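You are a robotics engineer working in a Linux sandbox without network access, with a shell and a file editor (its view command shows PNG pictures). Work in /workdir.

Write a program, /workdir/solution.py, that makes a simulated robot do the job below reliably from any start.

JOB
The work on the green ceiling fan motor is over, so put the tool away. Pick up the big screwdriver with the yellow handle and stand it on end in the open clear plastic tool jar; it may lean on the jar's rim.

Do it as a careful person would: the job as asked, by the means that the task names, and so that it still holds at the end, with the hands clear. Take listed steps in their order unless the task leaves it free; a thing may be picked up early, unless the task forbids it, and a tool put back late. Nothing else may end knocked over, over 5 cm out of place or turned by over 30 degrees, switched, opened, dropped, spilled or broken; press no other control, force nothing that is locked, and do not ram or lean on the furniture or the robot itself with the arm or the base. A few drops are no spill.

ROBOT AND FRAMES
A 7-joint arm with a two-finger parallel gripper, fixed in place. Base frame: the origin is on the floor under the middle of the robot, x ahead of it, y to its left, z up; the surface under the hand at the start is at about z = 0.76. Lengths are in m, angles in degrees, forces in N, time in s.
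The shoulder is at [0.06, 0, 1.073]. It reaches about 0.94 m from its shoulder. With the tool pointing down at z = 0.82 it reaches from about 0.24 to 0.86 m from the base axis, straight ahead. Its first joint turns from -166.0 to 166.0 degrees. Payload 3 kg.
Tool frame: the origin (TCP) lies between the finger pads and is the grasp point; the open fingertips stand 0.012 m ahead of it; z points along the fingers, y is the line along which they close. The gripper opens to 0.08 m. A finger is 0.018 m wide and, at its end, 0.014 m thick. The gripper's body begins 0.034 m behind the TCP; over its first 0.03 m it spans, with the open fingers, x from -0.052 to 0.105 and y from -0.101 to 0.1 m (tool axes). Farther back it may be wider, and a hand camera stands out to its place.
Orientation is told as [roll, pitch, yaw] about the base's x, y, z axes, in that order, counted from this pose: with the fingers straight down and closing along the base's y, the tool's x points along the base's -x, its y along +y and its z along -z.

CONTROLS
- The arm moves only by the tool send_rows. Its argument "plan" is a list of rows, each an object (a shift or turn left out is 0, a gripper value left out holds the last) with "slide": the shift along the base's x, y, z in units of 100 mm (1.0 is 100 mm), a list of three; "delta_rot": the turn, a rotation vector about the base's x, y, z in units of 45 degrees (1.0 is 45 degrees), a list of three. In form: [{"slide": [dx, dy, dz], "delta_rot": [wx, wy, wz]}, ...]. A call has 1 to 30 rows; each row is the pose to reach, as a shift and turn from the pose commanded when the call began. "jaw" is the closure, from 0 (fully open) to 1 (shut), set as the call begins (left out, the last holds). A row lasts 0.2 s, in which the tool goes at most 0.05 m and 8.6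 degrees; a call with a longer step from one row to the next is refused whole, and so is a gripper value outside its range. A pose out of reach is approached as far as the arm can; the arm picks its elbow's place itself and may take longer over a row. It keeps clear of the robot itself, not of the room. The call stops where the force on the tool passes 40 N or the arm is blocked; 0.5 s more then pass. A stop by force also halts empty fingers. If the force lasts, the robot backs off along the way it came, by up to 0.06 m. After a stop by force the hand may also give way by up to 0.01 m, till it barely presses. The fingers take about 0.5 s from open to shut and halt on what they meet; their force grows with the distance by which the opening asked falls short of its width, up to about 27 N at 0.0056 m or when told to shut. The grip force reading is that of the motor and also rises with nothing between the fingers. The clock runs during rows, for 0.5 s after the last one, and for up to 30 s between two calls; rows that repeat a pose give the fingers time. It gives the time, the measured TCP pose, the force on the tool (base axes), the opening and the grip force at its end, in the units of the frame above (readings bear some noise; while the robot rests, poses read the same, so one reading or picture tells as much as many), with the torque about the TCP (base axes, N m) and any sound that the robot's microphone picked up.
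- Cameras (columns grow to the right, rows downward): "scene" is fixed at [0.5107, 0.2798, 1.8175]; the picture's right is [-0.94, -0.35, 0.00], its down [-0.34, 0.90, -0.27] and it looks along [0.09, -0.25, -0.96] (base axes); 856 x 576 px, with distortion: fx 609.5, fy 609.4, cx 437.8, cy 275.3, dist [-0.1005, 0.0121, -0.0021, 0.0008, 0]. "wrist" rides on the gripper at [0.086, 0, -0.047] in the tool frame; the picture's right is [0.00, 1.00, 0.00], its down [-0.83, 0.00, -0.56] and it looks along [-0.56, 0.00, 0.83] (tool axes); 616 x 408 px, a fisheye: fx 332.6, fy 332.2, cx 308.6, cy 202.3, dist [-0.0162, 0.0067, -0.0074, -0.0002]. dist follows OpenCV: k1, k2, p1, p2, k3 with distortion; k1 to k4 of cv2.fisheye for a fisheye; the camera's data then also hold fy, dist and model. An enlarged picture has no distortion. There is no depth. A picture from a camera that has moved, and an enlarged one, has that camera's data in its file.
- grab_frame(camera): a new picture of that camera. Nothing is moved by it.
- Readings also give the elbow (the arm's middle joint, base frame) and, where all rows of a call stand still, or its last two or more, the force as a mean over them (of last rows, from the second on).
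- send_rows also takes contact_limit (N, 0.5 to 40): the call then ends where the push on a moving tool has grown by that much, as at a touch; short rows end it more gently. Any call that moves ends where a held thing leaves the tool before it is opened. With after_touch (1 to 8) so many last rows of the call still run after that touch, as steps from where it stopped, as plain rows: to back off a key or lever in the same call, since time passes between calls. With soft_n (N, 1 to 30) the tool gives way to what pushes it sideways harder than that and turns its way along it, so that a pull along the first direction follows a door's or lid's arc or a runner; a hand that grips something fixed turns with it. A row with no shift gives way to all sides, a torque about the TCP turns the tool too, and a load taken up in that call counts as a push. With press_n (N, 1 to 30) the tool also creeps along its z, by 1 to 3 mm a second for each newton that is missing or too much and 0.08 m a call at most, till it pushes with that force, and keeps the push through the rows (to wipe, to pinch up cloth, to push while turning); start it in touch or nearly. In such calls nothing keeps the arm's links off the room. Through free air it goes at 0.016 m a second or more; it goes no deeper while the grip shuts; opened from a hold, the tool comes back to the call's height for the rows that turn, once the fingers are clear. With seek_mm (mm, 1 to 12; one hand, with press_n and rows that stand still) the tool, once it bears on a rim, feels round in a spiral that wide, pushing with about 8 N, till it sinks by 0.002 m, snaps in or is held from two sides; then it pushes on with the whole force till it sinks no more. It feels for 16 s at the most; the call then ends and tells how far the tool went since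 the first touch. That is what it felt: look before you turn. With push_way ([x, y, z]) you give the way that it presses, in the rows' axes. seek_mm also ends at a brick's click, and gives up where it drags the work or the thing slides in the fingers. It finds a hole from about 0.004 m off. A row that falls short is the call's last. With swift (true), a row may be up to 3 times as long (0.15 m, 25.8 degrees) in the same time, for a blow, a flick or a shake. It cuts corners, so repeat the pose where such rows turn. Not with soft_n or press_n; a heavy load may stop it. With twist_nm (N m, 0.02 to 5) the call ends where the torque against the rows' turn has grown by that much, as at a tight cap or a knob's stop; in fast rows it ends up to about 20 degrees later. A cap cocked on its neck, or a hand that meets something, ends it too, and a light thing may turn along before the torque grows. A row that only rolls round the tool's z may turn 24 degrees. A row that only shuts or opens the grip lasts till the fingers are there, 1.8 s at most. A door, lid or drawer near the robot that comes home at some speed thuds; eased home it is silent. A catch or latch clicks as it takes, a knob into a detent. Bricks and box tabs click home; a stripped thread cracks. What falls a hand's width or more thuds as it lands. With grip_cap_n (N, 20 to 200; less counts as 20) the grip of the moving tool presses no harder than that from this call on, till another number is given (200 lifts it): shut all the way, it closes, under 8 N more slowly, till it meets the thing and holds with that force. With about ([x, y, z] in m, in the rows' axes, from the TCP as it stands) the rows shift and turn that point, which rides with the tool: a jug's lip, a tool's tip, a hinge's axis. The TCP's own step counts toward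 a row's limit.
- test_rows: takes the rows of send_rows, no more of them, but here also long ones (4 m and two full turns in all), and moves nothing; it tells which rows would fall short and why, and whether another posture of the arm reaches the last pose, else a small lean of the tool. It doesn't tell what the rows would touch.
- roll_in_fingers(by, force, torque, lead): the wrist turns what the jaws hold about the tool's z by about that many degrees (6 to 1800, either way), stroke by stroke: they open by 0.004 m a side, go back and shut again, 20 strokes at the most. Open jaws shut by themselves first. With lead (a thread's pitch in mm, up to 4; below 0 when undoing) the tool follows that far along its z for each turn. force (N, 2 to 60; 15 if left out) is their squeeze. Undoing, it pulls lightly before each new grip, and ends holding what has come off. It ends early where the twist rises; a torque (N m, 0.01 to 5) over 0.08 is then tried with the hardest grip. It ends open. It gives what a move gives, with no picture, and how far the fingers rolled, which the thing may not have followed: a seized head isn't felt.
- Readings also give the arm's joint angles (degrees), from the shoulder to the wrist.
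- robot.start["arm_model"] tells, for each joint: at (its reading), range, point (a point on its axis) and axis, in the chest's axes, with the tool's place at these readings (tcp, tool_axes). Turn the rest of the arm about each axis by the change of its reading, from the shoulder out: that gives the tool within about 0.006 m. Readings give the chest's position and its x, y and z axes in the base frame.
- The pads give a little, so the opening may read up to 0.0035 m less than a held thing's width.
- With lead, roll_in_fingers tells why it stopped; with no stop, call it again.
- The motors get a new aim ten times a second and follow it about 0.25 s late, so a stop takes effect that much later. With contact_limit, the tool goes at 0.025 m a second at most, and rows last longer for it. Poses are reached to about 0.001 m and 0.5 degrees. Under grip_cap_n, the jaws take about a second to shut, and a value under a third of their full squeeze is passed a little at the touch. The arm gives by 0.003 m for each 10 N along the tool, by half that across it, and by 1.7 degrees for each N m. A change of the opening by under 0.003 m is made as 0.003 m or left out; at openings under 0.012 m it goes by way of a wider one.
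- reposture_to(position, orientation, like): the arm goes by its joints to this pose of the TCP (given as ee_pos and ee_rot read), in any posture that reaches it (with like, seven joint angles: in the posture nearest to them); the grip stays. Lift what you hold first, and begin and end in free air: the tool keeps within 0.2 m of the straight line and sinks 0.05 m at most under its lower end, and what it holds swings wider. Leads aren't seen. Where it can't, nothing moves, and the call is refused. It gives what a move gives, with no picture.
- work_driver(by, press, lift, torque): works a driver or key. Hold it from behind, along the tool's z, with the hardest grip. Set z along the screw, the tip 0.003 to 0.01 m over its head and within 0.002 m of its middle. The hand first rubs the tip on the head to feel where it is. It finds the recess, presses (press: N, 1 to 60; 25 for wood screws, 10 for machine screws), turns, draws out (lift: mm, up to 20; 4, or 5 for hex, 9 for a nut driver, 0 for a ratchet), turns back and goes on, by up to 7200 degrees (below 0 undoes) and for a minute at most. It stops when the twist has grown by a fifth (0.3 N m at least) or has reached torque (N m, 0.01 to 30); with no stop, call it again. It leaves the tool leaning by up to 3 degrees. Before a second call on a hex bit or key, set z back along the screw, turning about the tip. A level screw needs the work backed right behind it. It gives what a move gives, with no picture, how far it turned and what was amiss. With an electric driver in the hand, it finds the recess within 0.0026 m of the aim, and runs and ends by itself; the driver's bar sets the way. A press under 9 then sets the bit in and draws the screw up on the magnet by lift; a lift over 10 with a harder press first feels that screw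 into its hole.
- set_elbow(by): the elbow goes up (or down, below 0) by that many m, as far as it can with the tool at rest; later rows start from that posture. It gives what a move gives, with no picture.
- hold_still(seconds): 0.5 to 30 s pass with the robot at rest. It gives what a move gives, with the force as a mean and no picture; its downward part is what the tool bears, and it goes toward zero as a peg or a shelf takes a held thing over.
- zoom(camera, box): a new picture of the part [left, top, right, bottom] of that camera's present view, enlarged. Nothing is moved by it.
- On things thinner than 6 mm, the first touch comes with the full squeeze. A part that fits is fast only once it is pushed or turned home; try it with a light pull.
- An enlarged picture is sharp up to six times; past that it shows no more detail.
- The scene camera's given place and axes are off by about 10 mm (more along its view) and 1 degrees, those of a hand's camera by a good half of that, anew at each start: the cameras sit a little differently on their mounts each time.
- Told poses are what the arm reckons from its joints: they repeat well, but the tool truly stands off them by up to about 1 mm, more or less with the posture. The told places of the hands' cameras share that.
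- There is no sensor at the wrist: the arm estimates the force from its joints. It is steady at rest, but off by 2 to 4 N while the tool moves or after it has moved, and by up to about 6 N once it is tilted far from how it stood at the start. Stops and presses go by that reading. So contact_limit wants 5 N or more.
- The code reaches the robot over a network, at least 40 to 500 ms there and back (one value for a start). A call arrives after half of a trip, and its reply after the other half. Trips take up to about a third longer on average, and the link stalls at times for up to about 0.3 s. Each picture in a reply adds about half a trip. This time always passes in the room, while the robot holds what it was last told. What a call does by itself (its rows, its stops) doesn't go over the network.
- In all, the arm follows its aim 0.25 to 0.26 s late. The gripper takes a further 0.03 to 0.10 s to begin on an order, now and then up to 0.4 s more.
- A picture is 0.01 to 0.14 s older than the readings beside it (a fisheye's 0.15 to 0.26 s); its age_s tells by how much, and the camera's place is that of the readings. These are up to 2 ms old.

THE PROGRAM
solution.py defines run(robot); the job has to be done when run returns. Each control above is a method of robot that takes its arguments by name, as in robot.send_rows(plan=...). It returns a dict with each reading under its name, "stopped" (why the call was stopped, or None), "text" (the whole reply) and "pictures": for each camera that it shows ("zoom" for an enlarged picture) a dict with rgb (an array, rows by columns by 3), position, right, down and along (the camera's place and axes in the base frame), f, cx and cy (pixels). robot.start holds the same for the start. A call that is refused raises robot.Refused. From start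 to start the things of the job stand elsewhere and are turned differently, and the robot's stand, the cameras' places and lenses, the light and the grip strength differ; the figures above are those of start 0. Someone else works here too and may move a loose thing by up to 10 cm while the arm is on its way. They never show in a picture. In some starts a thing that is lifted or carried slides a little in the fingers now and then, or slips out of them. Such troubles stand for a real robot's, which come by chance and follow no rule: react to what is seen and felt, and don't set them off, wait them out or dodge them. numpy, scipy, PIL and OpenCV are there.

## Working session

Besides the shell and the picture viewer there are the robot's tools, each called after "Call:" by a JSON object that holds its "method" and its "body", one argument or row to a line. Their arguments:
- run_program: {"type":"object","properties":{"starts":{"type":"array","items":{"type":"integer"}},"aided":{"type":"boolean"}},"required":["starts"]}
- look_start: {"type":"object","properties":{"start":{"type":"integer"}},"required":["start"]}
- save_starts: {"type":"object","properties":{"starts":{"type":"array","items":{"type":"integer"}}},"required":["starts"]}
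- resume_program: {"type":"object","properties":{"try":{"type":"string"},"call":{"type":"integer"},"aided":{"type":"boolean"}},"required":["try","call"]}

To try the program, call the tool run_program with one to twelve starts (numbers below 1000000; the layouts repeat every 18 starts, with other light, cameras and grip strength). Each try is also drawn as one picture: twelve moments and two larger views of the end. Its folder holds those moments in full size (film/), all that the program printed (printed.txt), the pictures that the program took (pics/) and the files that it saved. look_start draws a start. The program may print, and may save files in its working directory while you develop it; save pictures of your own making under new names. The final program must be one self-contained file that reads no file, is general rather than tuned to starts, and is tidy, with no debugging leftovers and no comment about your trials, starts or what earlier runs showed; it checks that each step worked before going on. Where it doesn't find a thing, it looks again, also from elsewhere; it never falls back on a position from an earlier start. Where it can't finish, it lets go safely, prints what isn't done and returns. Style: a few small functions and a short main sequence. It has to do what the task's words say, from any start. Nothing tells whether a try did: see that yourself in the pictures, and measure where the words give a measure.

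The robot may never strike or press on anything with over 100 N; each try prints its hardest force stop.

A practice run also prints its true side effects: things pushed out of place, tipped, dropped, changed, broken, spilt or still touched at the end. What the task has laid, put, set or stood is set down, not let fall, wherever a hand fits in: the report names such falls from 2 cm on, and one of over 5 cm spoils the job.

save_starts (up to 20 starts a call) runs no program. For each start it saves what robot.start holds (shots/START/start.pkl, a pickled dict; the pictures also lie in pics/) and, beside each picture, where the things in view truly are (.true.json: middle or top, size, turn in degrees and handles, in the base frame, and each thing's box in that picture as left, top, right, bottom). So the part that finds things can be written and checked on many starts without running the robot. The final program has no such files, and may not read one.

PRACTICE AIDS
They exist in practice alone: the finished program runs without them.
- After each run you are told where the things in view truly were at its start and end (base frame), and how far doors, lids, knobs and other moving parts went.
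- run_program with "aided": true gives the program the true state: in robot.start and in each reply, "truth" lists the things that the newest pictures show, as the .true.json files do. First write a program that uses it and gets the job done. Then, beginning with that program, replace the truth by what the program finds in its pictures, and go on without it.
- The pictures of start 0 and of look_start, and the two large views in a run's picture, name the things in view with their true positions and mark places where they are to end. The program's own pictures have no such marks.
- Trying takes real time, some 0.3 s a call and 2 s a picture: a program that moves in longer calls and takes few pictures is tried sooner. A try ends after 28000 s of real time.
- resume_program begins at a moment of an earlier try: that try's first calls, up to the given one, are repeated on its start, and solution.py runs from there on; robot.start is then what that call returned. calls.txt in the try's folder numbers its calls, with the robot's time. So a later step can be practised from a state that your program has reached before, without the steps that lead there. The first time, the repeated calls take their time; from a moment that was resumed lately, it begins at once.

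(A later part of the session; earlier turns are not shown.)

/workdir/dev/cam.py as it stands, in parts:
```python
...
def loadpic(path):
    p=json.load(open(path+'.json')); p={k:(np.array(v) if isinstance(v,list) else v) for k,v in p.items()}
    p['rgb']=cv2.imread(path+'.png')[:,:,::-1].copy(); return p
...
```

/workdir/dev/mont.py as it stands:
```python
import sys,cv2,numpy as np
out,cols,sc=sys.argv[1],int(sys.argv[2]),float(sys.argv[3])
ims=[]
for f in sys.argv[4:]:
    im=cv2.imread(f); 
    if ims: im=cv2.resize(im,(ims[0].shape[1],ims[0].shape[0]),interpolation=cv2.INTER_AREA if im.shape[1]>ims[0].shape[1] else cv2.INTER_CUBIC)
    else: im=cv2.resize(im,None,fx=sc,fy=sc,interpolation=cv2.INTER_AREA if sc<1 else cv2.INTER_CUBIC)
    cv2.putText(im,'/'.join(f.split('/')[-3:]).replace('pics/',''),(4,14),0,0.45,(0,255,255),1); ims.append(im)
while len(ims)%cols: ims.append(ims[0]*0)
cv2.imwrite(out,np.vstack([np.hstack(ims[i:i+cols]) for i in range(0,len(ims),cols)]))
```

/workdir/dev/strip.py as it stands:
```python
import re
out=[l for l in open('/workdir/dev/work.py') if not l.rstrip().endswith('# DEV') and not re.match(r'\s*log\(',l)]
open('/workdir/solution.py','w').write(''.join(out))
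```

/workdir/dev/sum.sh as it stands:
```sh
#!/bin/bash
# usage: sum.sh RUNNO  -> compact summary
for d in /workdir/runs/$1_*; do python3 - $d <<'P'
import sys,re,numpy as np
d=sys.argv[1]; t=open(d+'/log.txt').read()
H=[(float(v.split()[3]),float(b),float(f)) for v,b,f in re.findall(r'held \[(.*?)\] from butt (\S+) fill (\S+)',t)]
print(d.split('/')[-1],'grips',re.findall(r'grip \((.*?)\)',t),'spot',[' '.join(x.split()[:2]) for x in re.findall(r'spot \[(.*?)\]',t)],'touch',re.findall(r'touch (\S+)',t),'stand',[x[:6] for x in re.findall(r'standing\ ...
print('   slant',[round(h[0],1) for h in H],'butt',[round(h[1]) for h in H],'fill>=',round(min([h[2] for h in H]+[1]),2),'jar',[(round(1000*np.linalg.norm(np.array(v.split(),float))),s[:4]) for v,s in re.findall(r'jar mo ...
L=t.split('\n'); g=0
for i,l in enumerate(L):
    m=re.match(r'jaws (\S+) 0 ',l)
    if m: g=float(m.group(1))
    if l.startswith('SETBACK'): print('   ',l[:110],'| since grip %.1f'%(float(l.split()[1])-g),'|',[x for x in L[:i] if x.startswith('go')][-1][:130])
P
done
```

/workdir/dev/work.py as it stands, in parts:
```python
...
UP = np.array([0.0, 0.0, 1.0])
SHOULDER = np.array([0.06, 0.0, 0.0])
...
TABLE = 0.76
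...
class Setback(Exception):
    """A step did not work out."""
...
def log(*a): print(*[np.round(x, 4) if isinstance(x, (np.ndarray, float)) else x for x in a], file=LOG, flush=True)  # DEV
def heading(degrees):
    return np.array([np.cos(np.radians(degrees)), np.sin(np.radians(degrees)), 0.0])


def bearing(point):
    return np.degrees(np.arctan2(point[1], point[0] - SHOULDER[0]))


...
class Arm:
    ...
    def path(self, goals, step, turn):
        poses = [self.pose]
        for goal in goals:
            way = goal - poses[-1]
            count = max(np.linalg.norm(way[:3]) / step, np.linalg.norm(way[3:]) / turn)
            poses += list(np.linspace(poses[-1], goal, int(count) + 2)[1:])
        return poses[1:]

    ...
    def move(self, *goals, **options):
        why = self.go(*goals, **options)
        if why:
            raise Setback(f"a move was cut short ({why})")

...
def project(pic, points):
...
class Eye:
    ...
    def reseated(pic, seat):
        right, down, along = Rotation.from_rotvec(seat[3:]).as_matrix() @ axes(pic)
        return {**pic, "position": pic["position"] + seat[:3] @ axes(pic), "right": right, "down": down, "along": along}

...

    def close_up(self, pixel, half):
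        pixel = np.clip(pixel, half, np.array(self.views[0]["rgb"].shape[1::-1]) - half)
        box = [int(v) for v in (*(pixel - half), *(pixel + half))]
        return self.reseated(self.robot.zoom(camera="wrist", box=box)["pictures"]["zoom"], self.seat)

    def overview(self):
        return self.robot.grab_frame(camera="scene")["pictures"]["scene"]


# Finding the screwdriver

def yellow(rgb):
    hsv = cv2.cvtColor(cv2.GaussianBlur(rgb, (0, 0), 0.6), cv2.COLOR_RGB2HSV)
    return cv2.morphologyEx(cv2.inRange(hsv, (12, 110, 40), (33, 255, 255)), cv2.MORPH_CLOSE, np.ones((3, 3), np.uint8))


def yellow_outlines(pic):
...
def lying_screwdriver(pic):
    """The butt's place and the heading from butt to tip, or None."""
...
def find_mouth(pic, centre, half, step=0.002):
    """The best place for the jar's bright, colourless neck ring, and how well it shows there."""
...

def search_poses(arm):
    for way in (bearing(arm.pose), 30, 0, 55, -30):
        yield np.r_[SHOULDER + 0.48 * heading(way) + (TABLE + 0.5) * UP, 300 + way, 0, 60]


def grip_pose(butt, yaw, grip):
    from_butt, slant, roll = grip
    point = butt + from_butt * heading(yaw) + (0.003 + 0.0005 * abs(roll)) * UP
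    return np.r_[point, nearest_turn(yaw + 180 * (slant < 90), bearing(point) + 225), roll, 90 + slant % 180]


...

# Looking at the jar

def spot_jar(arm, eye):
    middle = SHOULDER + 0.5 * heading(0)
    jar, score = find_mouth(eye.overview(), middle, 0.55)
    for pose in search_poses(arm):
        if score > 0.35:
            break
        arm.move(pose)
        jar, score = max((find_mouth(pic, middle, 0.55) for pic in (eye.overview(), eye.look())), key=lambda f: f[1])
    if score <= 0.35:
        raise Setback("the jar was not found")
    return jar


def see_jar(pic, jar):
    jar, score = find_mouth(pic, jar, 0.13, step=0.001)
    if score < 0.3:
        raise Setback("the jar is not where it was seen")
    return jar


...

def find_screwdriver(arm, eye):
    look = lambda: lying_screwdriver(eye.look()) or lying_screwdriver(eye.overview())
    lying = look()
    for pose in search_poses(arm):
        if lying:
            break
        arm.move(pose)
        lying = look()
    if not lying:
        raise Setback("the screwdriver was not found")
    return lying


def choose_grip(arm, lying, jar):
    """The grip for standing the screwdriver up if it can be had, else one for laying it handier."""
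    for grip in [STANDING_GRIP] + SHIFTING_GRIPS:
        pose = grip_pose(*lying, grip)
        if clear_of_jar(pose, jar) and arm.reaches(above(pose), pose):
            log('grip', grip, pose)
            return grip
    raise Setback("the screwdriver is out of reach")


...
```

```bash
cd /workdir/dev && cat > t16.py <<'P'
import sys,glob,re,os,numpy as np,cv2
sys.path.insert(0,'/workdir/dev'); os.chdir('/tmp')
import cam, work as W
from work import *
for d in sorted(glob.glob('/workdir/runs/01[012]_*')):
    t=open(d+'/log.txt').read()
    m=[np.array(v.split(),float) for e,v in re.findall(r'lying\? (\S+) \S+ \[(.*?)\]',t) if float(e)<0.6]
    p=cam.loadpic(d+'/pics/000_scene'); L=lying_screwdriver(p)
    print(d[-12:], 'scene', None if L is None else (np.round((L[0]+0.1225*heading(L[1]))[:2],3), round(L[1]%360)), [ (np.round(v[:2]+0.1225*heading(v[2])[:2],3).tolist(), round(v[2]%360)) for v in m[:3]])
P
python3 t16.py
```

```text
/010_start10 scene (array([0.632, 0.372]), 252) [([0.639, 0.394], 253), ([0.541, 0.352], 228), ([0.542, 0.352], 227)]
/010_start11 scene (array([0.541, 0.367]), 186) [([0.547, 0.372], 186)]
/010_start13 scene (array([0.615, 0.252]), 296) [([0.63, 0.229], 296)]
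/010_start14 scene (array([0.678, 0.381]), 123) [([0.659, 0.394], 124)]
/010_start15 scene (array([0.561, 0.403]), 308) [([0.552, 0.398], 307)]
/010_start16 scene (array([0.543, 0.349]), 181) [([0.529, 0.333], 180)]
/010_start17 scene (array([0.552, 0.43 ]), 157) [([0.563, 0.426], 157)]
s/010_start7 scene (array([0.641, 0.354]), 316) [([0.644, 0.349], 317)]
s/010_start8 scene (array([0.526, 0.46 ]), 171) [([0.537, 0.468], 170)]
/011_start12 scene (array([0.601, 0.366]), 269) [([0.617, 0.369], 268)]
/011_start13 scene (array([0.615, 0.252]), 296) [([0.63, 0.228], 296), ([0.528, 0.268], 97)]
s/011_start2 scene (array([0.607, 0.347]), 278) [([0.623, 0.337], 279), ([0.411, 0.262], 119), ([0.41, 0.265], 119)]
s/011_start4 scene (array([0.544, 0.318]), 219) [([0.531, 0.31], 219)]
s/011_start5 scene (array([0.546, 0.324]), 183) [([0.543, 0.329], 184), ([0.541, 0.298], 120), ([0.546, 0.297], 125)]
s/011_start9 scene (array([0.681, 0.389]), 263) [([0.544, 0.3], 332)]
012_start100 scene (array([0.65 , 0.408]), 253) [([0.527, 0.326], 175)]
012_start101 scene (array([0.543, 0.379]), 186) [([0.547, 0.374], 186)]
012_start102 scene (array([0.604, 0.379]), 268) [([0.616, 0.368], 268)]
012_start103 scene (array([0.62 , 0.247]), 296) [([0.63, 0.231], 296), ([0.584, 0.258], 317)]
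012_start104 scene (array([0.654, 0.396]), 124) [([0.662, 0.392], 124)]
012_start105 scene (array([0.575, 0.392]), 307) [([0.55, 0.399], 307), ([0.515, 0.382], 305)]
012_start106 scene (array([0.524, 0.338]), 179) [([0.532, 0.333], 180)]
012_start107 scene (array([0.539, 0.447]), 158) [([0.56, 0.427], 157)]
012_start108 scene (array([0.58 , 0.265]), 321) [([0.597, 0.271], 320)]
012_start109 scene (array([0.518, 0.372]), 201) [([0.509, 0.384], 200)]
012_start110 scene (array([0.611, 0.347]), 278) [([0.623, 0.337], 279)]
012_start111 scene (array([0.704, 0.407]), 294) [([0.694, 0.406], 295)]
```

```bash
cd /workdir && python3 - <<'P'
s=open('dev/work.py').read()
old=s[s.index("    def close_up(self"):s.index("# Finding the screwdriver")]
new='''    def overview(self):
        return self.robot.grab_frame(camera="scene")["pictures"]["scene"]

    def close_up(self, pixel, half, camera="wrist"):
        size = np.array(self.robot.start["pictures"][camera]["rgb"].shape[1::-1])
        pixel = np.clip(pixel, half, size - half)
        pic = self.robot.zoom(camera=camera, box=[int(v) for v in (*(pixel - half), *(pixel + half))])["pictures"]["zoom"]
        return self.reseated(pic, self.seat) if camera == "wrist" else pic


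'''
s=s.replace(old,new)
old=s[s.index("def spot_jar"):s.index("def see_jar")]
new='''def spot_jar(arm, eye):
    """The jar's rough place: the best ring in a wide picture, if it holds up in an enlarged one."""
    for _ in look_around(arm):
        for camera, look in (("scene", eye.overview), ("wrist", eye.look)):
            pic = look()
            jar, _ = find_mouth(pic, SHOULDER + 0.7 * heading(0), 0.5)
            jar, score = find_mouth(eye.close_up(project(pic, jar), 90, camera), jar, 0.02, step=0.001)
            if score > 0.35:
                return jar
    raise Setback("the jar was not found")


'''
s=s.replace(old,new)
old=s[s.index("def search_poses"):s.index("def grip_pose")]
s=s.replace(old,'')
s=s.replace('''# Looking at the jar

''','''# Looking

def look_around(arm):
    """Yields where the arm stands, then at each of several places high over the table."""
    yield
    for way in (bearing(arm.pose), 30, 0, 55, -30):
        arm.move(np.r_[SHOULDER + 0.48 * heading(way) + (TABLE + 0.5) * UP, 300 + way, 0, 60])
        yield


''')
old=s[s.index("def find_screwdriver"):s.index("def choose_grip")]
new='''def find_screwdriver(arm, eye):
    for _ in look_around(arm):
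        lying = lying_screwdriver(eye.look()) or lying_screwdriver(eye.overview())
        if lying:
            return lying
    raise Setback("the screwdriver was not found")


'''
s=s.replace(old,new)
open('dev/work.py','w').write(s)
P
cp dev/work.py solution.py
```

```text
(no output)
```

Call:
{"method": "run_program", "body": {
  "starts": [104,111,112,113,114,115,116,117]
}}

```text
start 104: the program ran to its end; ended at 476 s after 434 calls; force stops 0; side effects: none; picture: runs/013_start104/film.png
truly, at the start (base frame, m): yellow screwdriver middle [0.66, 0.393, 0.772], turned 124.0 degrees; plastic jar middle [0.865, 0.067, 0.85], turned -90.0 degrees
truly, at the end (base frame, m): yellow screwdriver middle [0.872, 0.063, 0.875], turned 72.0 degrees; plastic jar middle [0.866, 0.067, 0.85], turned -90.0 degrees; small screwdriver middle [0.842, 0.248, 0.765], turned 64.0 degrees; green screwdriver middle [0.875, 0.069, 0.814], turned 103.0 degrees; cover screw middle [0.942, 0.308, 0.801], turned -90.0 degrees; centre punch middle [0.86, 0.065, 0.802], turned 104.0 degrees; big spanner middle [0.846, 0.147, 0.766], turned -177.0 degrees; small spanner middle [0.881, 0.185, 0.762], turned 138.0 degrees; brown wire middle [0.935, 0.416, 0.828]; yellow wire middle [0.943, 0.417, 0.828]; blue pliers middle [0.721, 0.072, 0.766], turned -159.0 degrees; cover screw middle [0.871, 0.437, 0.801], turned -90.0 degrees; old bearing middle [0.832, 0.075, 0.769], turned -90.0 degrees; ring spanner middle [0.934, 0.191, 0.767], turned -62.0 degrees; blue pliers handle middle [0.736, 0.06, 0.766], turned to 0.0 degrees (shut 0.0, open 32.0); hex screw middle [0.947, 0.282, 0.764], turned 145.0 degrees
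truly, parts that move: blue pliers handle turns from 0 (shut) to 32 (open) degrees: 0 at the start, 0 to 0 on the way, 0 at the end; green motor shaft turns from 0 (shut) to 360 (open) degrees: -0 at the start, -0 to -0 on the way, -0 at the end; red pliers handle turns from 0 (shut) to 32 (open) degrees: -0 at the start, -0 to -0 on the way, -0 at the end
Setback: a move was cut short (stopped in row 9: the held thing left the tool; the commanded pose is now the measured one)
Setback: a move was cut short (stopped in row 5: the held thing left the tool; the commanded pose is now the measured one)
Setback: a move was cut short (stopped in row 8: the held thing left the tool; the commanded pose is now the measured one)
Setback: a move was cut short (stopped in row 5: the held thing left the tool; the commanded pose is now the measured one)
Setback: a move was cut short (stopped in row 9: the held thing left the tool; the commanded pose is now the measured one)
Setback: a move was cut short (stopped in row 20: the held thing left the tool; the commanded pose is now the measured one)
Setback: a move was cut short (stopped in row 6: the held thing left the tool; the commanded pose is now the measured one)
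Setback: a move was cut short (stopped in row 4: the held thing left the tool; the commanded pose is now the measured one)
The screwdriver stands in the jar.

start 111: the program ran to its end; ended at 284 s after 377 calls; force stops 0; side effects: none; picture: runs/013_start111/film.png
truly, at the start (base frame, m): yellow screwdriver middle [0.697, 0.404, 0.772], turned -65.0 degrees; plastic jar middle [0.865, 0.067, 0.85], turned -90.0 degrees
truly, at the end (base frame, m): yellow screwdriver middle [0.697, 0.404, 0.772], turned -65.0 degrees; plastic jar middle [0.865, 0.067, 0.85], turned -90.0 degrees
Setback: the jar was not found
Setback: the jar was not found
Setback: the jar was not found
Setback: the jar was not found
Setback: the jar was not found
Setback: the jar was not found
Setback: the jar was not found
Setback: the jar was not found
Setback: the jar was not found
Setback: the jar was not found
Setback: the jar was not found
Setback: the jar was not found
Setback: the jar was not found
Not done: the screwdriver does not stand in the jar.

start 112: the program ran to its end; ended at 79 s after 48 calls; force stops 0; side effects: none; picture: runs/013_start112/film.png
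truly, at the start (base frame, m): yellow screwdriver middle [0.529, 0.309, 0.772], turned -141.0 degrees; plastic jar middle [0.815, 0.067, 0.85], turned -90.0 degrees
truly, at the end (base frame, m): yellow screwdriver middle [0.818, 0.064, 0.874], turned 67.0 degrees; plastic jar middle [0.816, 0.067, 0.85], turned -90.0 degrees; small screwdriver middle [0.792, 0.248, 0.765], turned 64.0 degrees; green screwdriver middle [0.825, 0.069, 0.814], turned 103.0 degrees; cover screw middle [0.892, 0.308, 0.801], turned -90.0 degrees; big spanner middle [0.796, 0.147, 0.766], turned -177.0 degrees; centre punch middle [0.81, 0.065, 0.802], turned 104.0 degrees; blue pliers middle [0.671, 0.072, 0.766], turned -159.0 degrees; cover screw middle [0.821, 0.437, 0.801], turned -90.0 degrees; brown wire middle [0.885, 0.416, 0.828]; small spanner middle [0.831, 0.185, 0.762], turned 138.0 degrees; yellow wire middle [0.893, 0.417, 0.828]; blue pliers handle middle [0.686, 0.06, 0.766], turned to 0.0 degrees (shut 0.0, open 32.0); old bearing middle [0.782, 0.075, 0.769], turned -90.0 degrees; ring spanner middle [0.884, 0.191, 0.767], turned -62.0 degrees; green motor shaft middle [0.893, 0.392, 0.794], turned to -0.0 degrees (shut 0.0, open 360.0)
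truly, parts that move: blue pliers handle turns from 0 (shut) to 32 (open) degrees: 0 at the start, 0 to 0 on the way, 0 at the end; green motor shaft turns from 0 (shut) to 360 (open) degrees: -0 at the start, -0 to -0 on the way, -0 at the end; red pliers handle turns from 0 (shut) to 32 (open) degrees: -0 at the start, -0 to -0 on the way, -0 at the end
The screwdriver stands in the jar.

start 113: the program ran to its end; ended at 75 s after 48 calls; force stops 0; side effects: none; picture: runs/013_start113/film.png
truly, at the start (base frame, m): yellow screwdriver middle [0.543, 0.331, 0.772], turned -176.0 degrees; plastic jar middle [0.815, 0.067, 0.85], turned -90.0 degrees
truly, at the end (base frame, m): yellow screwdriver middle [0.817, 0.064, 0.874], turned 66.0 degrees; plastic jar middle [0.816, 0.067, 0.85], turned -90.0 degrees; green screwdriver middle [0.825, 0.069, 0.814], turned 103.0 degrees; small screwdriver middle [0.792, 0.248, 0.765], turned 64.0 degrees; centre punch middle [0.81, 0.065, 0.802], turned 104.0 degrees; big spanner middle [0.796, 0.147, 0.766], turned -177.0 degrees; cover screw middle [0.892, 0.308, 0.801], turned -90.0 degrees; small spanner middle [0.831, 0.185, 0.762], turned 138.0 degrees; blue pliers middle [0.671, 0.072, 0.766], turned -159.0 degrees; brown wire middle [0.885, 0.416, 0.828]; old bearing middle [0.782, 0.075, 0.769], turned -90.0 degrees; blue pliers handle middle [0.686, 0.06, 0.766], turned to 0.0 degrees (shut 0.0, open 32.0); cover screw middle [0.821, 0.437, 0.801], turned -90.0 degrees; ring spanner middle [0.884, 0.191, 0.767], turned -62.0 degrees; wire connector middle [0.785, 0.045, 0.772], turned -90.0 degrees; hex screw middle [0.897, 0.282, 0.764], turned 145.0 degrees
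truly, parts that move: blue pliers handle turns from 0 (shut) to 32 (open) degrees: 0 at the start, 0 to 0 on the way, 0 at the end; green motor shaft turns from 0 (shut) to 360 (open) degrees: -0 at the start, -0 to -0 on the way, -0 at the end; red pliers handle turns from 0 (shut) to 32 (open) degrees: -0 at the start, -0 to -0 on the way, -0 at the end
The screwdriver stands in the jar.

start 114: the program ran to its end; ended at 94 s after 50 calls; force stops 0; side effects: none; picture: runs/013_start114/film.png
truly, at the start (base frame, m): yellow screwdriver middle [0.611, 0.368, 0.772], turned -71.0 degrees; plastic jar middle [0.865, 0.067, 0.85], turned -90.0 degrees
truly, at the end (base frame, m): yellow screwdriver middle [0.871, 0.064, 0.875], turned 72.0 degrees; plastic jar middle [0.866, 0.067, 0.85], turned -90.0 degrees; small screwdriver middle [0.842, 0.248, 0.765], turned 64.0 degrees; green screwdriver middle [0.875, 0.07, 0.814], turned 103.0 degrees; cover screw middle [0.942, 0.308, 0.801], turned -90.0 degrees; big spanner middle [0.846, 0.147, 0.766], turned -177.0 degrees; centre punch middle [0.86, 0.065, 0.802], turned 104.0 degrees; brown wire middle [0.935, 0.416, 0.828]; small spanner middle [0.881, 0.185, 0.762], turned 138.0 degrees; yellow wire middle [0.943, 0.417, 0.828]; blue pliers middle [0.721, 0.072, 0.766], turned -159.0 degrees; ring spanner middle [0.934, 0.191, 0.767], turned -62.0 degrees; old bearing middle [0.832, 0.075, 0.769], turned -90.0 degrees; blue pliers handle middle [0.736, 0.06, 0.766], turned to 0.0 degrees (shut 0.0, open 32.0); green motor shaft middle [0.943, 0.392, 0.794], turned to -0.0 degrees (shut 0.0, open 360.0); hex screw middle [0.947, 0.282, 0.764], turned 145.0 degrees
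truly, parts that move: blue pliers handle turns from 0 (shut) to 32 (open) degrees: 0 at the start, 0 to 0 on the way, 0 at the end; green motor shaft turns from 0 (shut) to 360 (open) degrees: -0 at the start, -0 to -0 on the way, -0 at the end; red pliers handle turns from 0 (shut) to 32 (open) degrees: -0 at the start, -0 to -0 on the way, -0 at the end
The screwdriver stands in the jar.

start 115: the program ran to its end; ended at 109 s after 67 calls; force stops 0; side effects: none; picture: runs/013_start115/film.png
truly, at the start (base frame, m): yellow screwdriver middle [0.643, 0.348, 0.772], turned -43.0 degrees; plastic jar middle [0.865, 0.017, 0.85], turned -90.0 degrees
truly, at the end (base frame, m): yellow screwdriver middle [0.869, 0.013, 0.875], turned 73.0 degrees; plastic jar middle [0.866, 0.017, 0.85], turned -90.0 degrees; small screwdriver middle [0.842, 0.198, 0.765], turned 64.0 degrees; green screwdriver middle [0.875, 0.019, 0.814], turned 103.0 degrees; cover screw middle [0.942, 0.258, 0.801], turned -90.0 degrees; big spanner middle [0.846, 0.097, 0.766], turned -177.0 degrees; centre punch middle [0.86, 0.015, 0.802], turned 104.0 degrees; brown wire middle [0.935, 0.366, 0.828]; small spanner middle [0.881, 0.135, 0.762], turned 138.0 degrees; cover screw middle [0.871, 0.387, 0.801], turned -90.0 degrees; ring spanner middle [0.934, 0.141, 0.767], turned -62.0 degrees; blue pliers middle [0.721, 0.022, 0.766], turned -159.0 degrees; old bearing middle [0.832, 0.025, 0.769], turned -90.0 degrees; green motor shaft middle [0.943, 0.342, 0.794], turned to -0.0 degrees (shut 0.0, open 360.0); hex screw middle [0.947, 0.232, 0.764], turned 145.0 degrees; green fan motor middle [0.943, 0.342, 0.79], turned -90.0 degrees
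truly, parts that move: blue pliers handle turns from 0 (shut) to 32 (open) degrees: 0 at the start, 0 to 0 on the way, 0 at the end; green motor shaft turns from 0 (shut) to 360 (open) degrees: -0 at the start, -0 to -0 on the way, -0 at the end; red pliers handle turns from 0 (shut) to 32 (open) degrees: -0 at the start, -0 to -0 on the way, -0 at the end
The screwdriver stands in the jar.

start 116: the program ran to its end; ended at 73 s after 48 calls; force stops 0; side effects: none; picture: runs/013_start116/film.png
truly, at the start (base frame, m): yellow screwdriver middle [0.535, 0.469, 0.772], turned 170.0 degrees; plastic jar middle [0.815, 0.067, 0.85], turned -90.0 degrees
truly, at the end (base frame, m): yellow screwdriver middle [0.819, 0.064, 0.875], turned 71.0 degrees; plastic jar middle [0.816, 0.067, 0.85], turned -90.0 degrees; green screwdriver middle [0.825, 0.069, 0.814], turned 103.0 degrees; small screwdriver middle [0.792, 0.248, 0.765], turned 64.0 degrees; cover screw middle [0.892, 0.308, 0.801], turned -90.0 degrees; centre punch middle [0.81, 0.065, 0.802], turned 104.0 degrees; big spanner middle [0.796, 0.147, 0.766], turned -177.0 degrees; small spanner middle [0.831, 0.185, 0.762], turned 138.0 degrees; blue pliers middle [0.671, 0.072, 0.766], turned -159.0 degrees; ring spanner middle [0.884, 0.191, 0.767], turned -62.0 degrees; old bearing middle [0.782, 0.075, 0.769], turned -90.0 degrees; cover screw middle [0.821, 0.437, 0.801], turned -90.0 degrees; blue pliers handle middle [0.686, 0.06, 0.766], turned to 0.0 degrees (shut 0.0, open 32.0); hex screw middle [0.897, 0.282, 0.764], turned 145.0 degrees; small washer middle [0.897, 0.257, 0.761], turned -30.0 degrees; wire connector middle [0.786, 0.045, 0.772], turned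 -90.0 degrees
truly, parts that move: blue pliers handle turns from 0 (shut) to 32 (open) degrees: 0 at the start, 0 to 0 on the way, 0 at the end; green motor shaft turns from 0 (shut) to 360 (open) degrees: -0 at the start, -0 to -0 on the way, -0 at the end; red pliers handle turns from 0 (shut) to 32 (open) degrees: -0 at the start, -0 to -0 on the way, -0 at the end
The screwdriver stands in the jar.

start 117: the program ran to its end; ended at 142 s after 92 calls; force stops 0; side effects: none; picture: runs/013_start117/film.png
truly, at the start (base frame, m): yellow screwdriver middle [0.686, 0.39, 0.772], turned -97.0 degrees; plastic jar middle [0.815, 0.067, 0.85], turned -90.0 degrees
truly, at the end (base frame, m): yellow screwdriver middle [0.82, 0.063, 0.875], turned 66.0 degrees; plastic jar middle [0.816, 0.067, 0.85], turned -90.0 degrees; small screwdriver middle [0.792, 0.248, 0.765], turned 64.0 degrees; green screwdriver middle [0.825, 0.069, 0.814], turned 103.0 degrees; cover screw middle [0.892, 0.308, 0.801], turned -90.0 degrees; centre punch middle [0.81, 0.065, 0.802], turned 104.0 degrees; big spanner middle [0.796, 0.147, 0.766], turned -177.0 degrees; small spanner middle [0.831, 0.185, 0.762], turned 138.0 degrees; brown wire middle [0.885, 0.416, 0.828]; yellow wire middle [0.893, 0.417, 0.828]; cover screw middle [0.821, 0.437, 0.801], turned -90.0 degrees; blue pliers middle [0.671, 0.072, 0.766], turned -159.0 degrees; ring spanner middle [0.884, 0.191, 0.767], turned -62.0 degrees; old bearing middle [0.782, 0.075, 0.769], turned -90.0 degrees; blue pliers handle middle [0.686, 0.06, 0.766], turned to 0.0 degrees (shut 0.0, open 32.0); hex screw middle [0.897, 0.282, 0.764], turned 145.0 degrees
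truly, parts that move: blue pliers handle turns from 0 (shut) to 32 (open) degrees: 0 at the start, 0 to 0 on the way, 0 at the end; green motor shaft turns from 0 (shut) to 360 (open) degrees: -0 at the start, -0 to -0 on the way, -0 at the end; red pliers handle turns from 0 (shut) to 32 (open) degrees: -0 at the start, -0 to -0 on the way, -0 at the end
Setback: a move was cut short (stopped in row 14: the held thing left the tool; the commanded pose is now the measured one)
The screwdriver stands in the jar.
```

```bash
cd /workdir && bash dev/sum.sh 013 | cut -c1-330; for d in runs/013_*; do echo -n "$d: "; grep mouth $d/log.txt | head -16 | awk '{printf "%.2f ", $NF}'; echo; done; grep mouth runs/013_start111/log.txt | head -24; ls runs/013_start111/pics | head -12
```

```text
013_start104 grips ['0.027, 16, 0', '0.027, 16, 0', '0.027, 16, 0', '0.027, 16, 0', '0.027, 16, 0', '0.027, 16, 0', '0.058, 180, 0', '0.027, 16, 0', '0.027, 16, 0', '0.027, 16, 0'] spot ['0.0195 0.0325', '0.0195 0.0325', '0.0195 0.0325', '0.0185 0.033', '0.0195 0.0325', '0.0185 0.033', '0.0185 0.033', '0.0185 0.033', '0.0185 0.0
   slant [15.7, 16.0, 15.7, 15.9, 15.9, 15.6, 15.7, 15.8, 15.7, 18.5, 18.5, 18.3, 18.2, 18.2] butt [26, 26, 24, 25, 25, 24, 25, 26, 25, 25, 24, 20, 21, 20] fill>= 0.96 jar [(1, '0.62'), (96, '0.28')]
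    SETBACK 42.5 a move was cut short (stopped in row 9: the held thing left the tool; the commanded pose is now t | since grip 2.5 | go 42.5 [  0.5946   0.2159   0.8266 300.6164   0.     106.    ] [ 0.0325  0.0266 -0.0001  1.072   0.3841  0.2004] w 0.0 F [2.6, -0
    SETBACK 87.1 a move was cut short (stopped in row 5: the held thing left the tool; the commanded pose is now t | since grip 1.6 | go 87.1 [  0.5942   0.2174   0.8282 300.7519   0.     106.    ] [ 0.0988  0.0672 -0.0003  1.8654  0.2884  0.0002] w 0.0 F [1.0, -1
    SETBACK 130.9 a move was cut short (stopped in row 8: the held thing left the tool; the commanded pose is now  | since grip 2.3 | go 130.9 [  0.5959   0.215    0.8281 300.6813   0.     106.    ] [ 0.0321  0.0209 -0.0004 -0.609   0.0961  0.1   ] w 0.0 F [0.4, -
    SETBACK 173.0 a move was cut short (stopped in row 5: the held thing left the tool; the commanded pose is now  | since grip 1.7 | go 173.0 [  0.5952   0.2157   0.8287 300.6755   0.     106.    ] [ 0.0457  0.0258  0.0001  2.7428  0.2887 -0.1998] w 0.0 F [2.8, -
    SETBACK 220.5 a move was cut short (stopped in row 9: the held thing left the tool; the commanded pose is now  | since grip 5.5 | go 220.5 [  0.542    0.3053   1.0302 300.7519   0.      15.8903] [ 0.044  -0.0739 -0.1064 -0.2519  0.     60.2097] w 0.0 F [2.7, -
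    SETBACK 266.8 a move was cut short (stopped in row 20: the held thing left the tool; the commanded pose is now | since grip 7.1 | go 266.8 [  0.5418   0.3055   1.0308 300.7519   0.      15.6467] [ 0.0001  0.0003  0.0001 -0.0846  0.2405 -0.1485] w 0.0 F [-0.8, 
    SETBACK 335.6 a move was cut short (stopped in row 6: the held thing left the tool; the commanded pose is now  | since grip 2.0 | go 335.6 [  0.5949   0.2159   0.8284 300.6755   0.     106.    ] [ 0.0379  0.0478 -0.0006 36.2245  0.     -0.1   ] w 0.0 F [1.6, -
    SETBACK 378.8 a move was cut short (stopped in row 4: the held thing left the tool; the commanded pose is now  | since grip 1.7 | go 378.8 [  0.5942   0.2174   0.8284 300.746    0.     106.    ] [ 0.0428  0.0605  0.0008 43.7266  0.0962 -0.1   ] w 0.0 F [1.1, -
013_start111 grips [] spot [] touch [] stand []
   slant [] butt [] fill>= 1 jar []
    SETBACK 23.6 the jar was not found | since grip 23.6 | go 23.6 [  0.4757  -0.24     1.26   270.       0.      60.    ] [-0.0004 -0.0009  0.0003 -0.0003  0.1734  0.0998] w 0.08 F [-0.2, 
    SETBACK 45.4 the jar was not found | since grip 45.4 | go 45.4 [  0.4757  -0.24     1.26   270.       0.      60.    ] [-0.0003 -0.0006  0.0005  0.0003  0.173  -0.1002] w 0.08 F [-0.7, 
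    SETBACK 67.5 the jar was not found | since grip 67.5 | go 67.5 [  0.4757  -0.24     1.26   270.       0.      60.    ] [-0.0001 -0.0005  0.     -0.1502 -0.0865 -0.1   ] w 0.08 F [-1.0, 
    SETBACK 89.2 the jar was not found | since grip 89.2 | go 89.2 [  0.4757  -0.24     1.26   270.       0.      60.    ] [-0.0003 -0.      0.0001 -0.0497  0.0864 -0.2   ] w 0.08 F [-0.6, 
    SETBACK 111.1 the jar was not found | since grip 111.1 | go 111.1 [  0.4757  -0.24     1.26   270.       0.      60.    ] [-0.0004 -0.0012 -0.0004 -0.1498 -0.0867  0.1   ] w 0.08 F [-1.2,
    SETBACK 132.8 the jar was not found | since grip 132.8 | go 132.8 [  0.4757  -0.24     1.26   270.       0.      60.    ] [-0.0002 -0.0006  0.      0.0495 -0.2595 -0.1003] w 0.08 F [1.0, 
    SETBACK 154.0 the jar was not found | since grip 154.0 | go 154.0 [  0.4757  -0.24     1.26   270.       0.      60.    ] [ 0.0001 -0.0004  0.0005 -0.1498  0.0865 -0.1   ] w 0.08 F [1.2, 
    SETBACK 175.6 the jar was not found | since grip 175.6 | go 175.6 [  0.4757  -0.24     1.26   270.       0.      60.    ] [ 0.0001 -0.0006  0.0005 -0.0502  0.0867  0.1   ] w 0.08 F [0.4, 
    SETBACK 197.2 the jar was not found | since grip 197.2 | go 197.2 [  0.4757  -0.24     1.26   270.       0.      60.    ] [ 0.0001 -0.0002 -0.0003 -0.0497  0.0864 -0.2   ] w 0.08 F [0.8, 
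    SETBACK 218.8 the jar was not found | since grip 218.8 | go 218.8 [  0.4757  -0.24     1.26   270.       0.      60.    ] [ 0.0003 -0.0002 -0.0002 -0.05   -0.0866 -0.    ] w 0.08 F [-0.9,
    SETBACK 240.2 the jar was not found | since grip 240.2 | go 240.2 [  0.4757  -0.24     1.26   270.       0.      60.    ] [-0.0007 -0.0008  0.0003  0.1505  0.2595 -0.1003] w 0.08 F [0.4, 
    SETBACK 261.8 the jar was not found | since grip 261.8 | go 261.8 [  0.4757  -0.24     1.26   270.       0.      60.    ] [ 0.     -0.0001  0.0003  0.0006 -0.1736  0.1998] w 0.08 F [-0.1,
    SETBACK 283.0 the jar was not found | since grip 283.0 | go 283.0 [  0.4757  -0.24     1.26   270.       0.      60.    ] [-0.0004 -0.0005  0.     -0.1497 -0.0868  0.2   ] w 0.08 F [-0.6,
013_start112 grips ['0.027, 16, 0'] spot ['0.0195 0.0325'] touch ['-0.0011'] stand ['0.0', '0.0129']
   slant [15.6, 15.7, 15.7, 15.5, 15.6, 15.6] butt [24, 24, 24, 24, 24, 24] fill>= 0.93 jar [(1, '0.57'), (104, '0.15')]
013_start113 grips ['0.027, 16, 0'] spot ['0.021 0.0315'] touch ['-0.0007'] stand ['0.0028', '0.0131']
   slant [15.6, 15.6, 15.6, 15.4, 15.5, 15.4] butt [25, 25, 24, 23, 23, 24] fill>= 0.96 jar [(1, '0.36'), (90, '0.18')]
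013_start114 grips ['0.027, 16, 0'] spot ['0.0195 0.0325'] touch ['0.0011'] stand ['0.002', '0.013']
   slant [16.0, 16.1, 16.2, 16.0, 16.1, 16.2] butt [26, 26, 26, 25, 26, 26] fill>= 0.94 jar [(0, '0.61'), (6, '0.20')]
013_start115 grips ['0.027, 16, 0'] spot ['0.0185 0.033'] touch ['0.0005'] stand ['0.001', '0.0133']
   slant [15.9, 16.5, 16.5, 16.3, 16.5, 16.4] butt [26, 27, 26, 26, 26, 27] fill>= 0.92 jar [(2, '0.65'), (6, '0.19')]
013_start116 grips ['0.027, 16, 0'] spot ['0.0195 0.0325'] touch ['-0.0002'] stand ['0.0041', '0.014']
   slant [16.0, 20.2, 20.1, 20.1, 20.1, 19.9] butt [25, 23, 23, 23, 23, 23] fill>= 0.96 jar [(1, '0.63'), (5, '0.22')]
013_start117 grips ['0.058, 180, 0', '0.027, 16, 0', '0.027, 16, 0'] spot ['0.0195 0.0325', '0.0195 0.0325'] touch ['0.0002'] stand ['0.0028', '0.0028', '0.0133']
   slant [16.1, 15.7, 19.0, 18.9, 18.8, 19.0, 18.9] butt [26, 27, 27, 26, 26, 27, 27] fill>= 0.96 jar [(2, '0.62'), (2, '0.24')]
    SETBACK 69.8 a move was cut short (stopped in row 14: the held thing left the tool; the commanded pose is now  | since grip 11.6 | go 69.8 [  0.5409   0.3064   1.029  301.1533   0.      16.0565] [ 0.0261 -0.0434 -0.0349 -0.3204 -0.0742 31.8434] w 0.0 F [-0.7, 0
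runs/013_start104: 0.37 0.30 0.17 0.14 0.37 0.30 0.19 0.25 0.37 0.30 0.17 0.15 0.37 0.30 0.57 0.51 
runs/013_start111: 0.40 0.28 0.19 0.18 0.40 0.28 0.19 0.17 0.40 0.28 0.18 0.16 0.40 0.28 0.45 0.35 
runs/013_start112: 0.64 0.56 0.52 0.54 0.57 0.16 0.56 0.45 0.50 
runs/013_start113: 0.64 0.52 0.71 0.57 0.36 0.19 0.54 0.44 0.57 
runs/013_start114: 0.59 0.54 0.68 0.56 0.62 0.20 0.51 0.44 0.58 
runs/013_start115: 0.49 0.41 0.60 0.53 0.66 0.20 0.42 0.33 0.20 0.18 0.42 0.33 0.13 0.11 0.42 0.33 
runs/013_start116: 0.62 0.52 0.70 0.53 0.64 0.23 0.50 0.41 0.54 
runs/013_start117: 0.69 0.58 0.66 0.56 0.69 0.57 0.69 0.55 0.63 0.25 0.59 0.47 0.57 
mouth [0.872 0.06  0.94 ] 0.40190348
mouth [0.871 0.061 0.94 ] 0.28267175
mouth [ 0.724 -0.416  0.94 ] 0.18776445
mouth [ 0.724 -0.414  0.94 ] 0.1756585
mouth [0.872 0.06  0.94 ] 0.398391
mouth [0.871 0.061 0.94 ] 0.28270733
mouth [ 0.73  -0.006  0.94 ] 0.19122918
mouth [ 0.731 -0.003  0.94 ] 0.16995446
mouth [0.872 0.06  0.94 ] 0.39962932
mouth [0.871 0.061 0.94 ] 0.2843673
mouth [0.76  0.218 0.94 ] 0.17863896
mouth [0.762 0.217 0.94 ] 0.16142616
mouth [0.872 0.06  0.94 ] 0.403
mouth [0.871 0.061 0.94 ] 0.28301656
mouth [0.874 0.07  0.94 ] 0.4514959
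mouth [0.875 0.07  0.94 ] 0.34827858
mouth [0.872 0.06  0.94 ] 0.40315866
mouth [0.871 0.061 0.94 ] 0.28347117
mouth [0.336 0.23  0.94 ] 0.1305253
mouth [0.335 0.229 0.94 ] 0.1405897
mouth [0.872 0.06  0.94 ] 0.39924282
mouth [0.871 0.061 0.94 ] 0.2804404
mouth [ 0.508 -0.312  0.94 ] 0.18094419
mouth [ 0.507 -0.31   0.94 ] 0.2373375
000_scene.json
000_scene.png
000_wrist.json
000_wrist.png
001_scene.json
001_scene.png
002_zoom.json
002_zoom.png
003_wrist.json
003_wrist.png
004_zoom.json
004_zoom.png
```

```bash
cd /workdir && python3 dev/mont.py /tmp/m1.png 3 0.75 runs/013_start111/pics/002_zoom.png runs/013_start104/pics/002_zoom.png runs/013_start115/pics/002_zoom.png runs/013_start112/pics/002_zoom.png runs/013_start114/pics/002_zoom.png runs/013_start117/pics/002_zoom.png
```

```text
(no output)
```

View /tmp/m1.png

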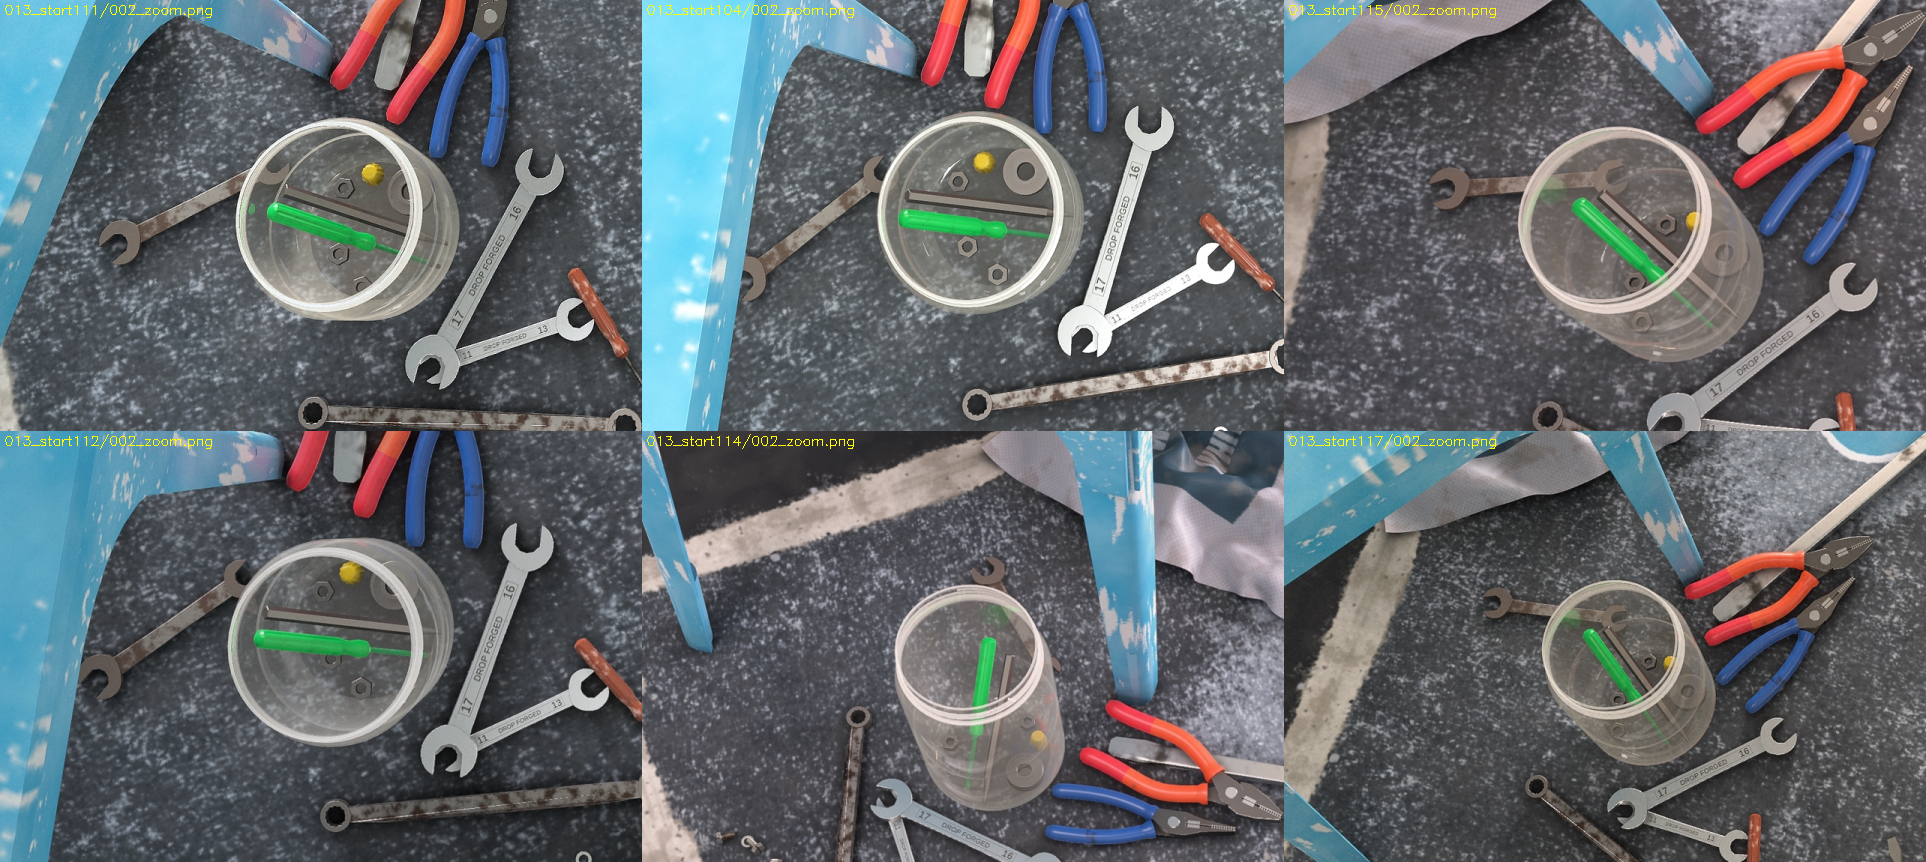

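```bash
cd /workdir/dev && cat > t17.py <<'P'
import sys,glob,re,os,numpy as np,cv2
sys.path.insert(0,'/workdir/dev'); os.chdir('/tmp')
import cam, work as W
from work import *
Rs=np.arange(0.044,0.0561,0.001)
print(Rs)
for d in sorted(glob.glob('/workdir/runs/013_*')):
    m=re.findall(r'mouth \[(.*?)\]',open(d+'/log.txt').read()); jar=np.array(m[0].split(),float)
    for f,st in (('001_scene',0.002),('002_zoom',0.001)):
        p=cam.loadpic(d+'/pics/'+f); out=[]
        for R in Rs:
            W.RIM_RADIUS=R; out.append(W.find_mouth(p,jar,0.02,st)[1])
        print(d[-8:],f,np.round(out,2), np.round(p['position']-jar,2))
d='/workdir/runs/012_start111'; jar=np.array([0.866,0.067,0.94])
for f in ('005_wrist','009_wrist','034_wrist','043_wrist'):
    p=cam.loadpic(d+'/pics/'+f); out=[]
    for R in Rs:
        W.RIM_RADIUS=R; out.append(W.find_mouth(p,jar,0.02,0.001)[1])
    print(f,np.round(out,2), np.round(p['position']-jar,2))
P
python3 t17.py
```

```text
[0.044 0.045 0.046 0.047 0.048 0.049 0.05  0.051 0.052 0.053 0.054 0.055 0.056]
start104 001_scene [0.25 0.24 0.22 0.21 0.2  0.3  0.37 0.51 0.62 0.66 0.65 0.62 0.52] [-0.02  0.12  0.96]
start104 002_zoom [0.26 0.25 0.23 0.21 0.2  0.24 0.3  0.4  0.52 0.58 0.6  0.57 0.51] [-0.02  0.12  0.96]
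start111 001_scene [0.19 0.18 0.18 0.17 0.17 0.28 0.4  0.53 0.61 0.66 0.67 0.63 0.56] [-0.05  0.21  0.95]
start111 002_zoom [0.16 0.16 0.15 0.14 0.14 0.18 0.28 0.39 0.5  0.55 0.56 0.52 0.43] [-0.05  0.21  0.95]
start112 001_scene [0.2  0.21 0.31 0.42 0.53 0.61 0.64 0.62 0.57 0.49 0.44 0.35 0.26] [-0.09  0.1   0.93]
start112 002_zoom [0.19 0.19 0.25 0.34 0.45 0.53 0.56 0.54 0.5  0.49 0.47 0.4  0.3 ] [-0.09  0.1   0.93]
start113 001_scene [0.26 0.25 0.23 0.3  0.43 0.54 0.64 0.69 0.69 0.66 0.57 0.42 0.24] [-0.   0.   0.9]
start113 002_zoom [0.25 0.25 0.25 0.28 0.37 0.45 0.52 0.57 0.58 0.56 0.49 0.38 0.21] [-0.   0.   0.9]
start114 001_scene [0.21 0.2  0.21 0.27 0.39 0.5  0.59 0.67 0.71 0.71 0.67 0.6  0.5 ] [-0.37  0.36  0.88]
start114 002_zoom [0.21 0.2  0.21 0.26 0.34 0.44 0.54 0.61 0.66 0.67 0.63 0.55 0.44] [-0.37  0.36  0.88]
start115 001_scene [0.19 0.18 0.17 0.17 0.21 0.35 0.49 0.61 0.7  0.74 0.74 0.69 0.6 ] [-0.08  0.34  0.88]
start115 002_zoom [0.16 0.15 0.14 0.14 0.18 0.3  0.41 0.52 0.61 0.65 0.66 0.61 0.51] [-0.08  0.34  0.88]
start116 001_scene [0.15 0.13 0.13 0.21 0.36 0.51 0.62 0.68 0.7  0.67 0.6  0.5  0.39] [0.09 0.31 0.86]
start116 002_zoom [0.13 0.11 0.11 0.18 0.3  0.42 0.52 0.58 0.6  0.57 0.5  0.42 0.35] [0.09 0.31 0.86]
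start117 001_scene [0.18 0.17 0.18 0.29 0.45 0.58 0.69 0.76 0.77 0.74 0.67 0.56 0.43] [-0.07  0.34  0.92]
start117 002_zoom [0.15 0.13 0.14 0.24 0.37 0.48 0.58 0.63 0.65 0.63 0.56 0.45 0.35] [-0.07  0.34  0.92]
005_wrist [0.21 0.21 0.22 0.27 0.38 0.47 0.55 0.63 0.67 0.68 0.66 0.61 0.53] [-0.09  0.15  0.28]
009_wrist [0.16 0.16 0.2  0.25 0.31 0.36 0.41 0.47 0.51 0.5  0.44 0.36 0.33] [-0.01  0.03  0.2 ]
034_wrist [0.23 0.23 0.26 0.29 0.35 0.4  0.45 0.5  0.52 0.52 0.5  0.44 0.37] [-0.09  0.18  0.34]
043_wrist [-0.02 -0.02 -0.02  0.01  0.03  0.04  0.06  0.08  0.09  0.1   0.1   0.1   0.1 ] [-0.04 -0.02  0.16]
```

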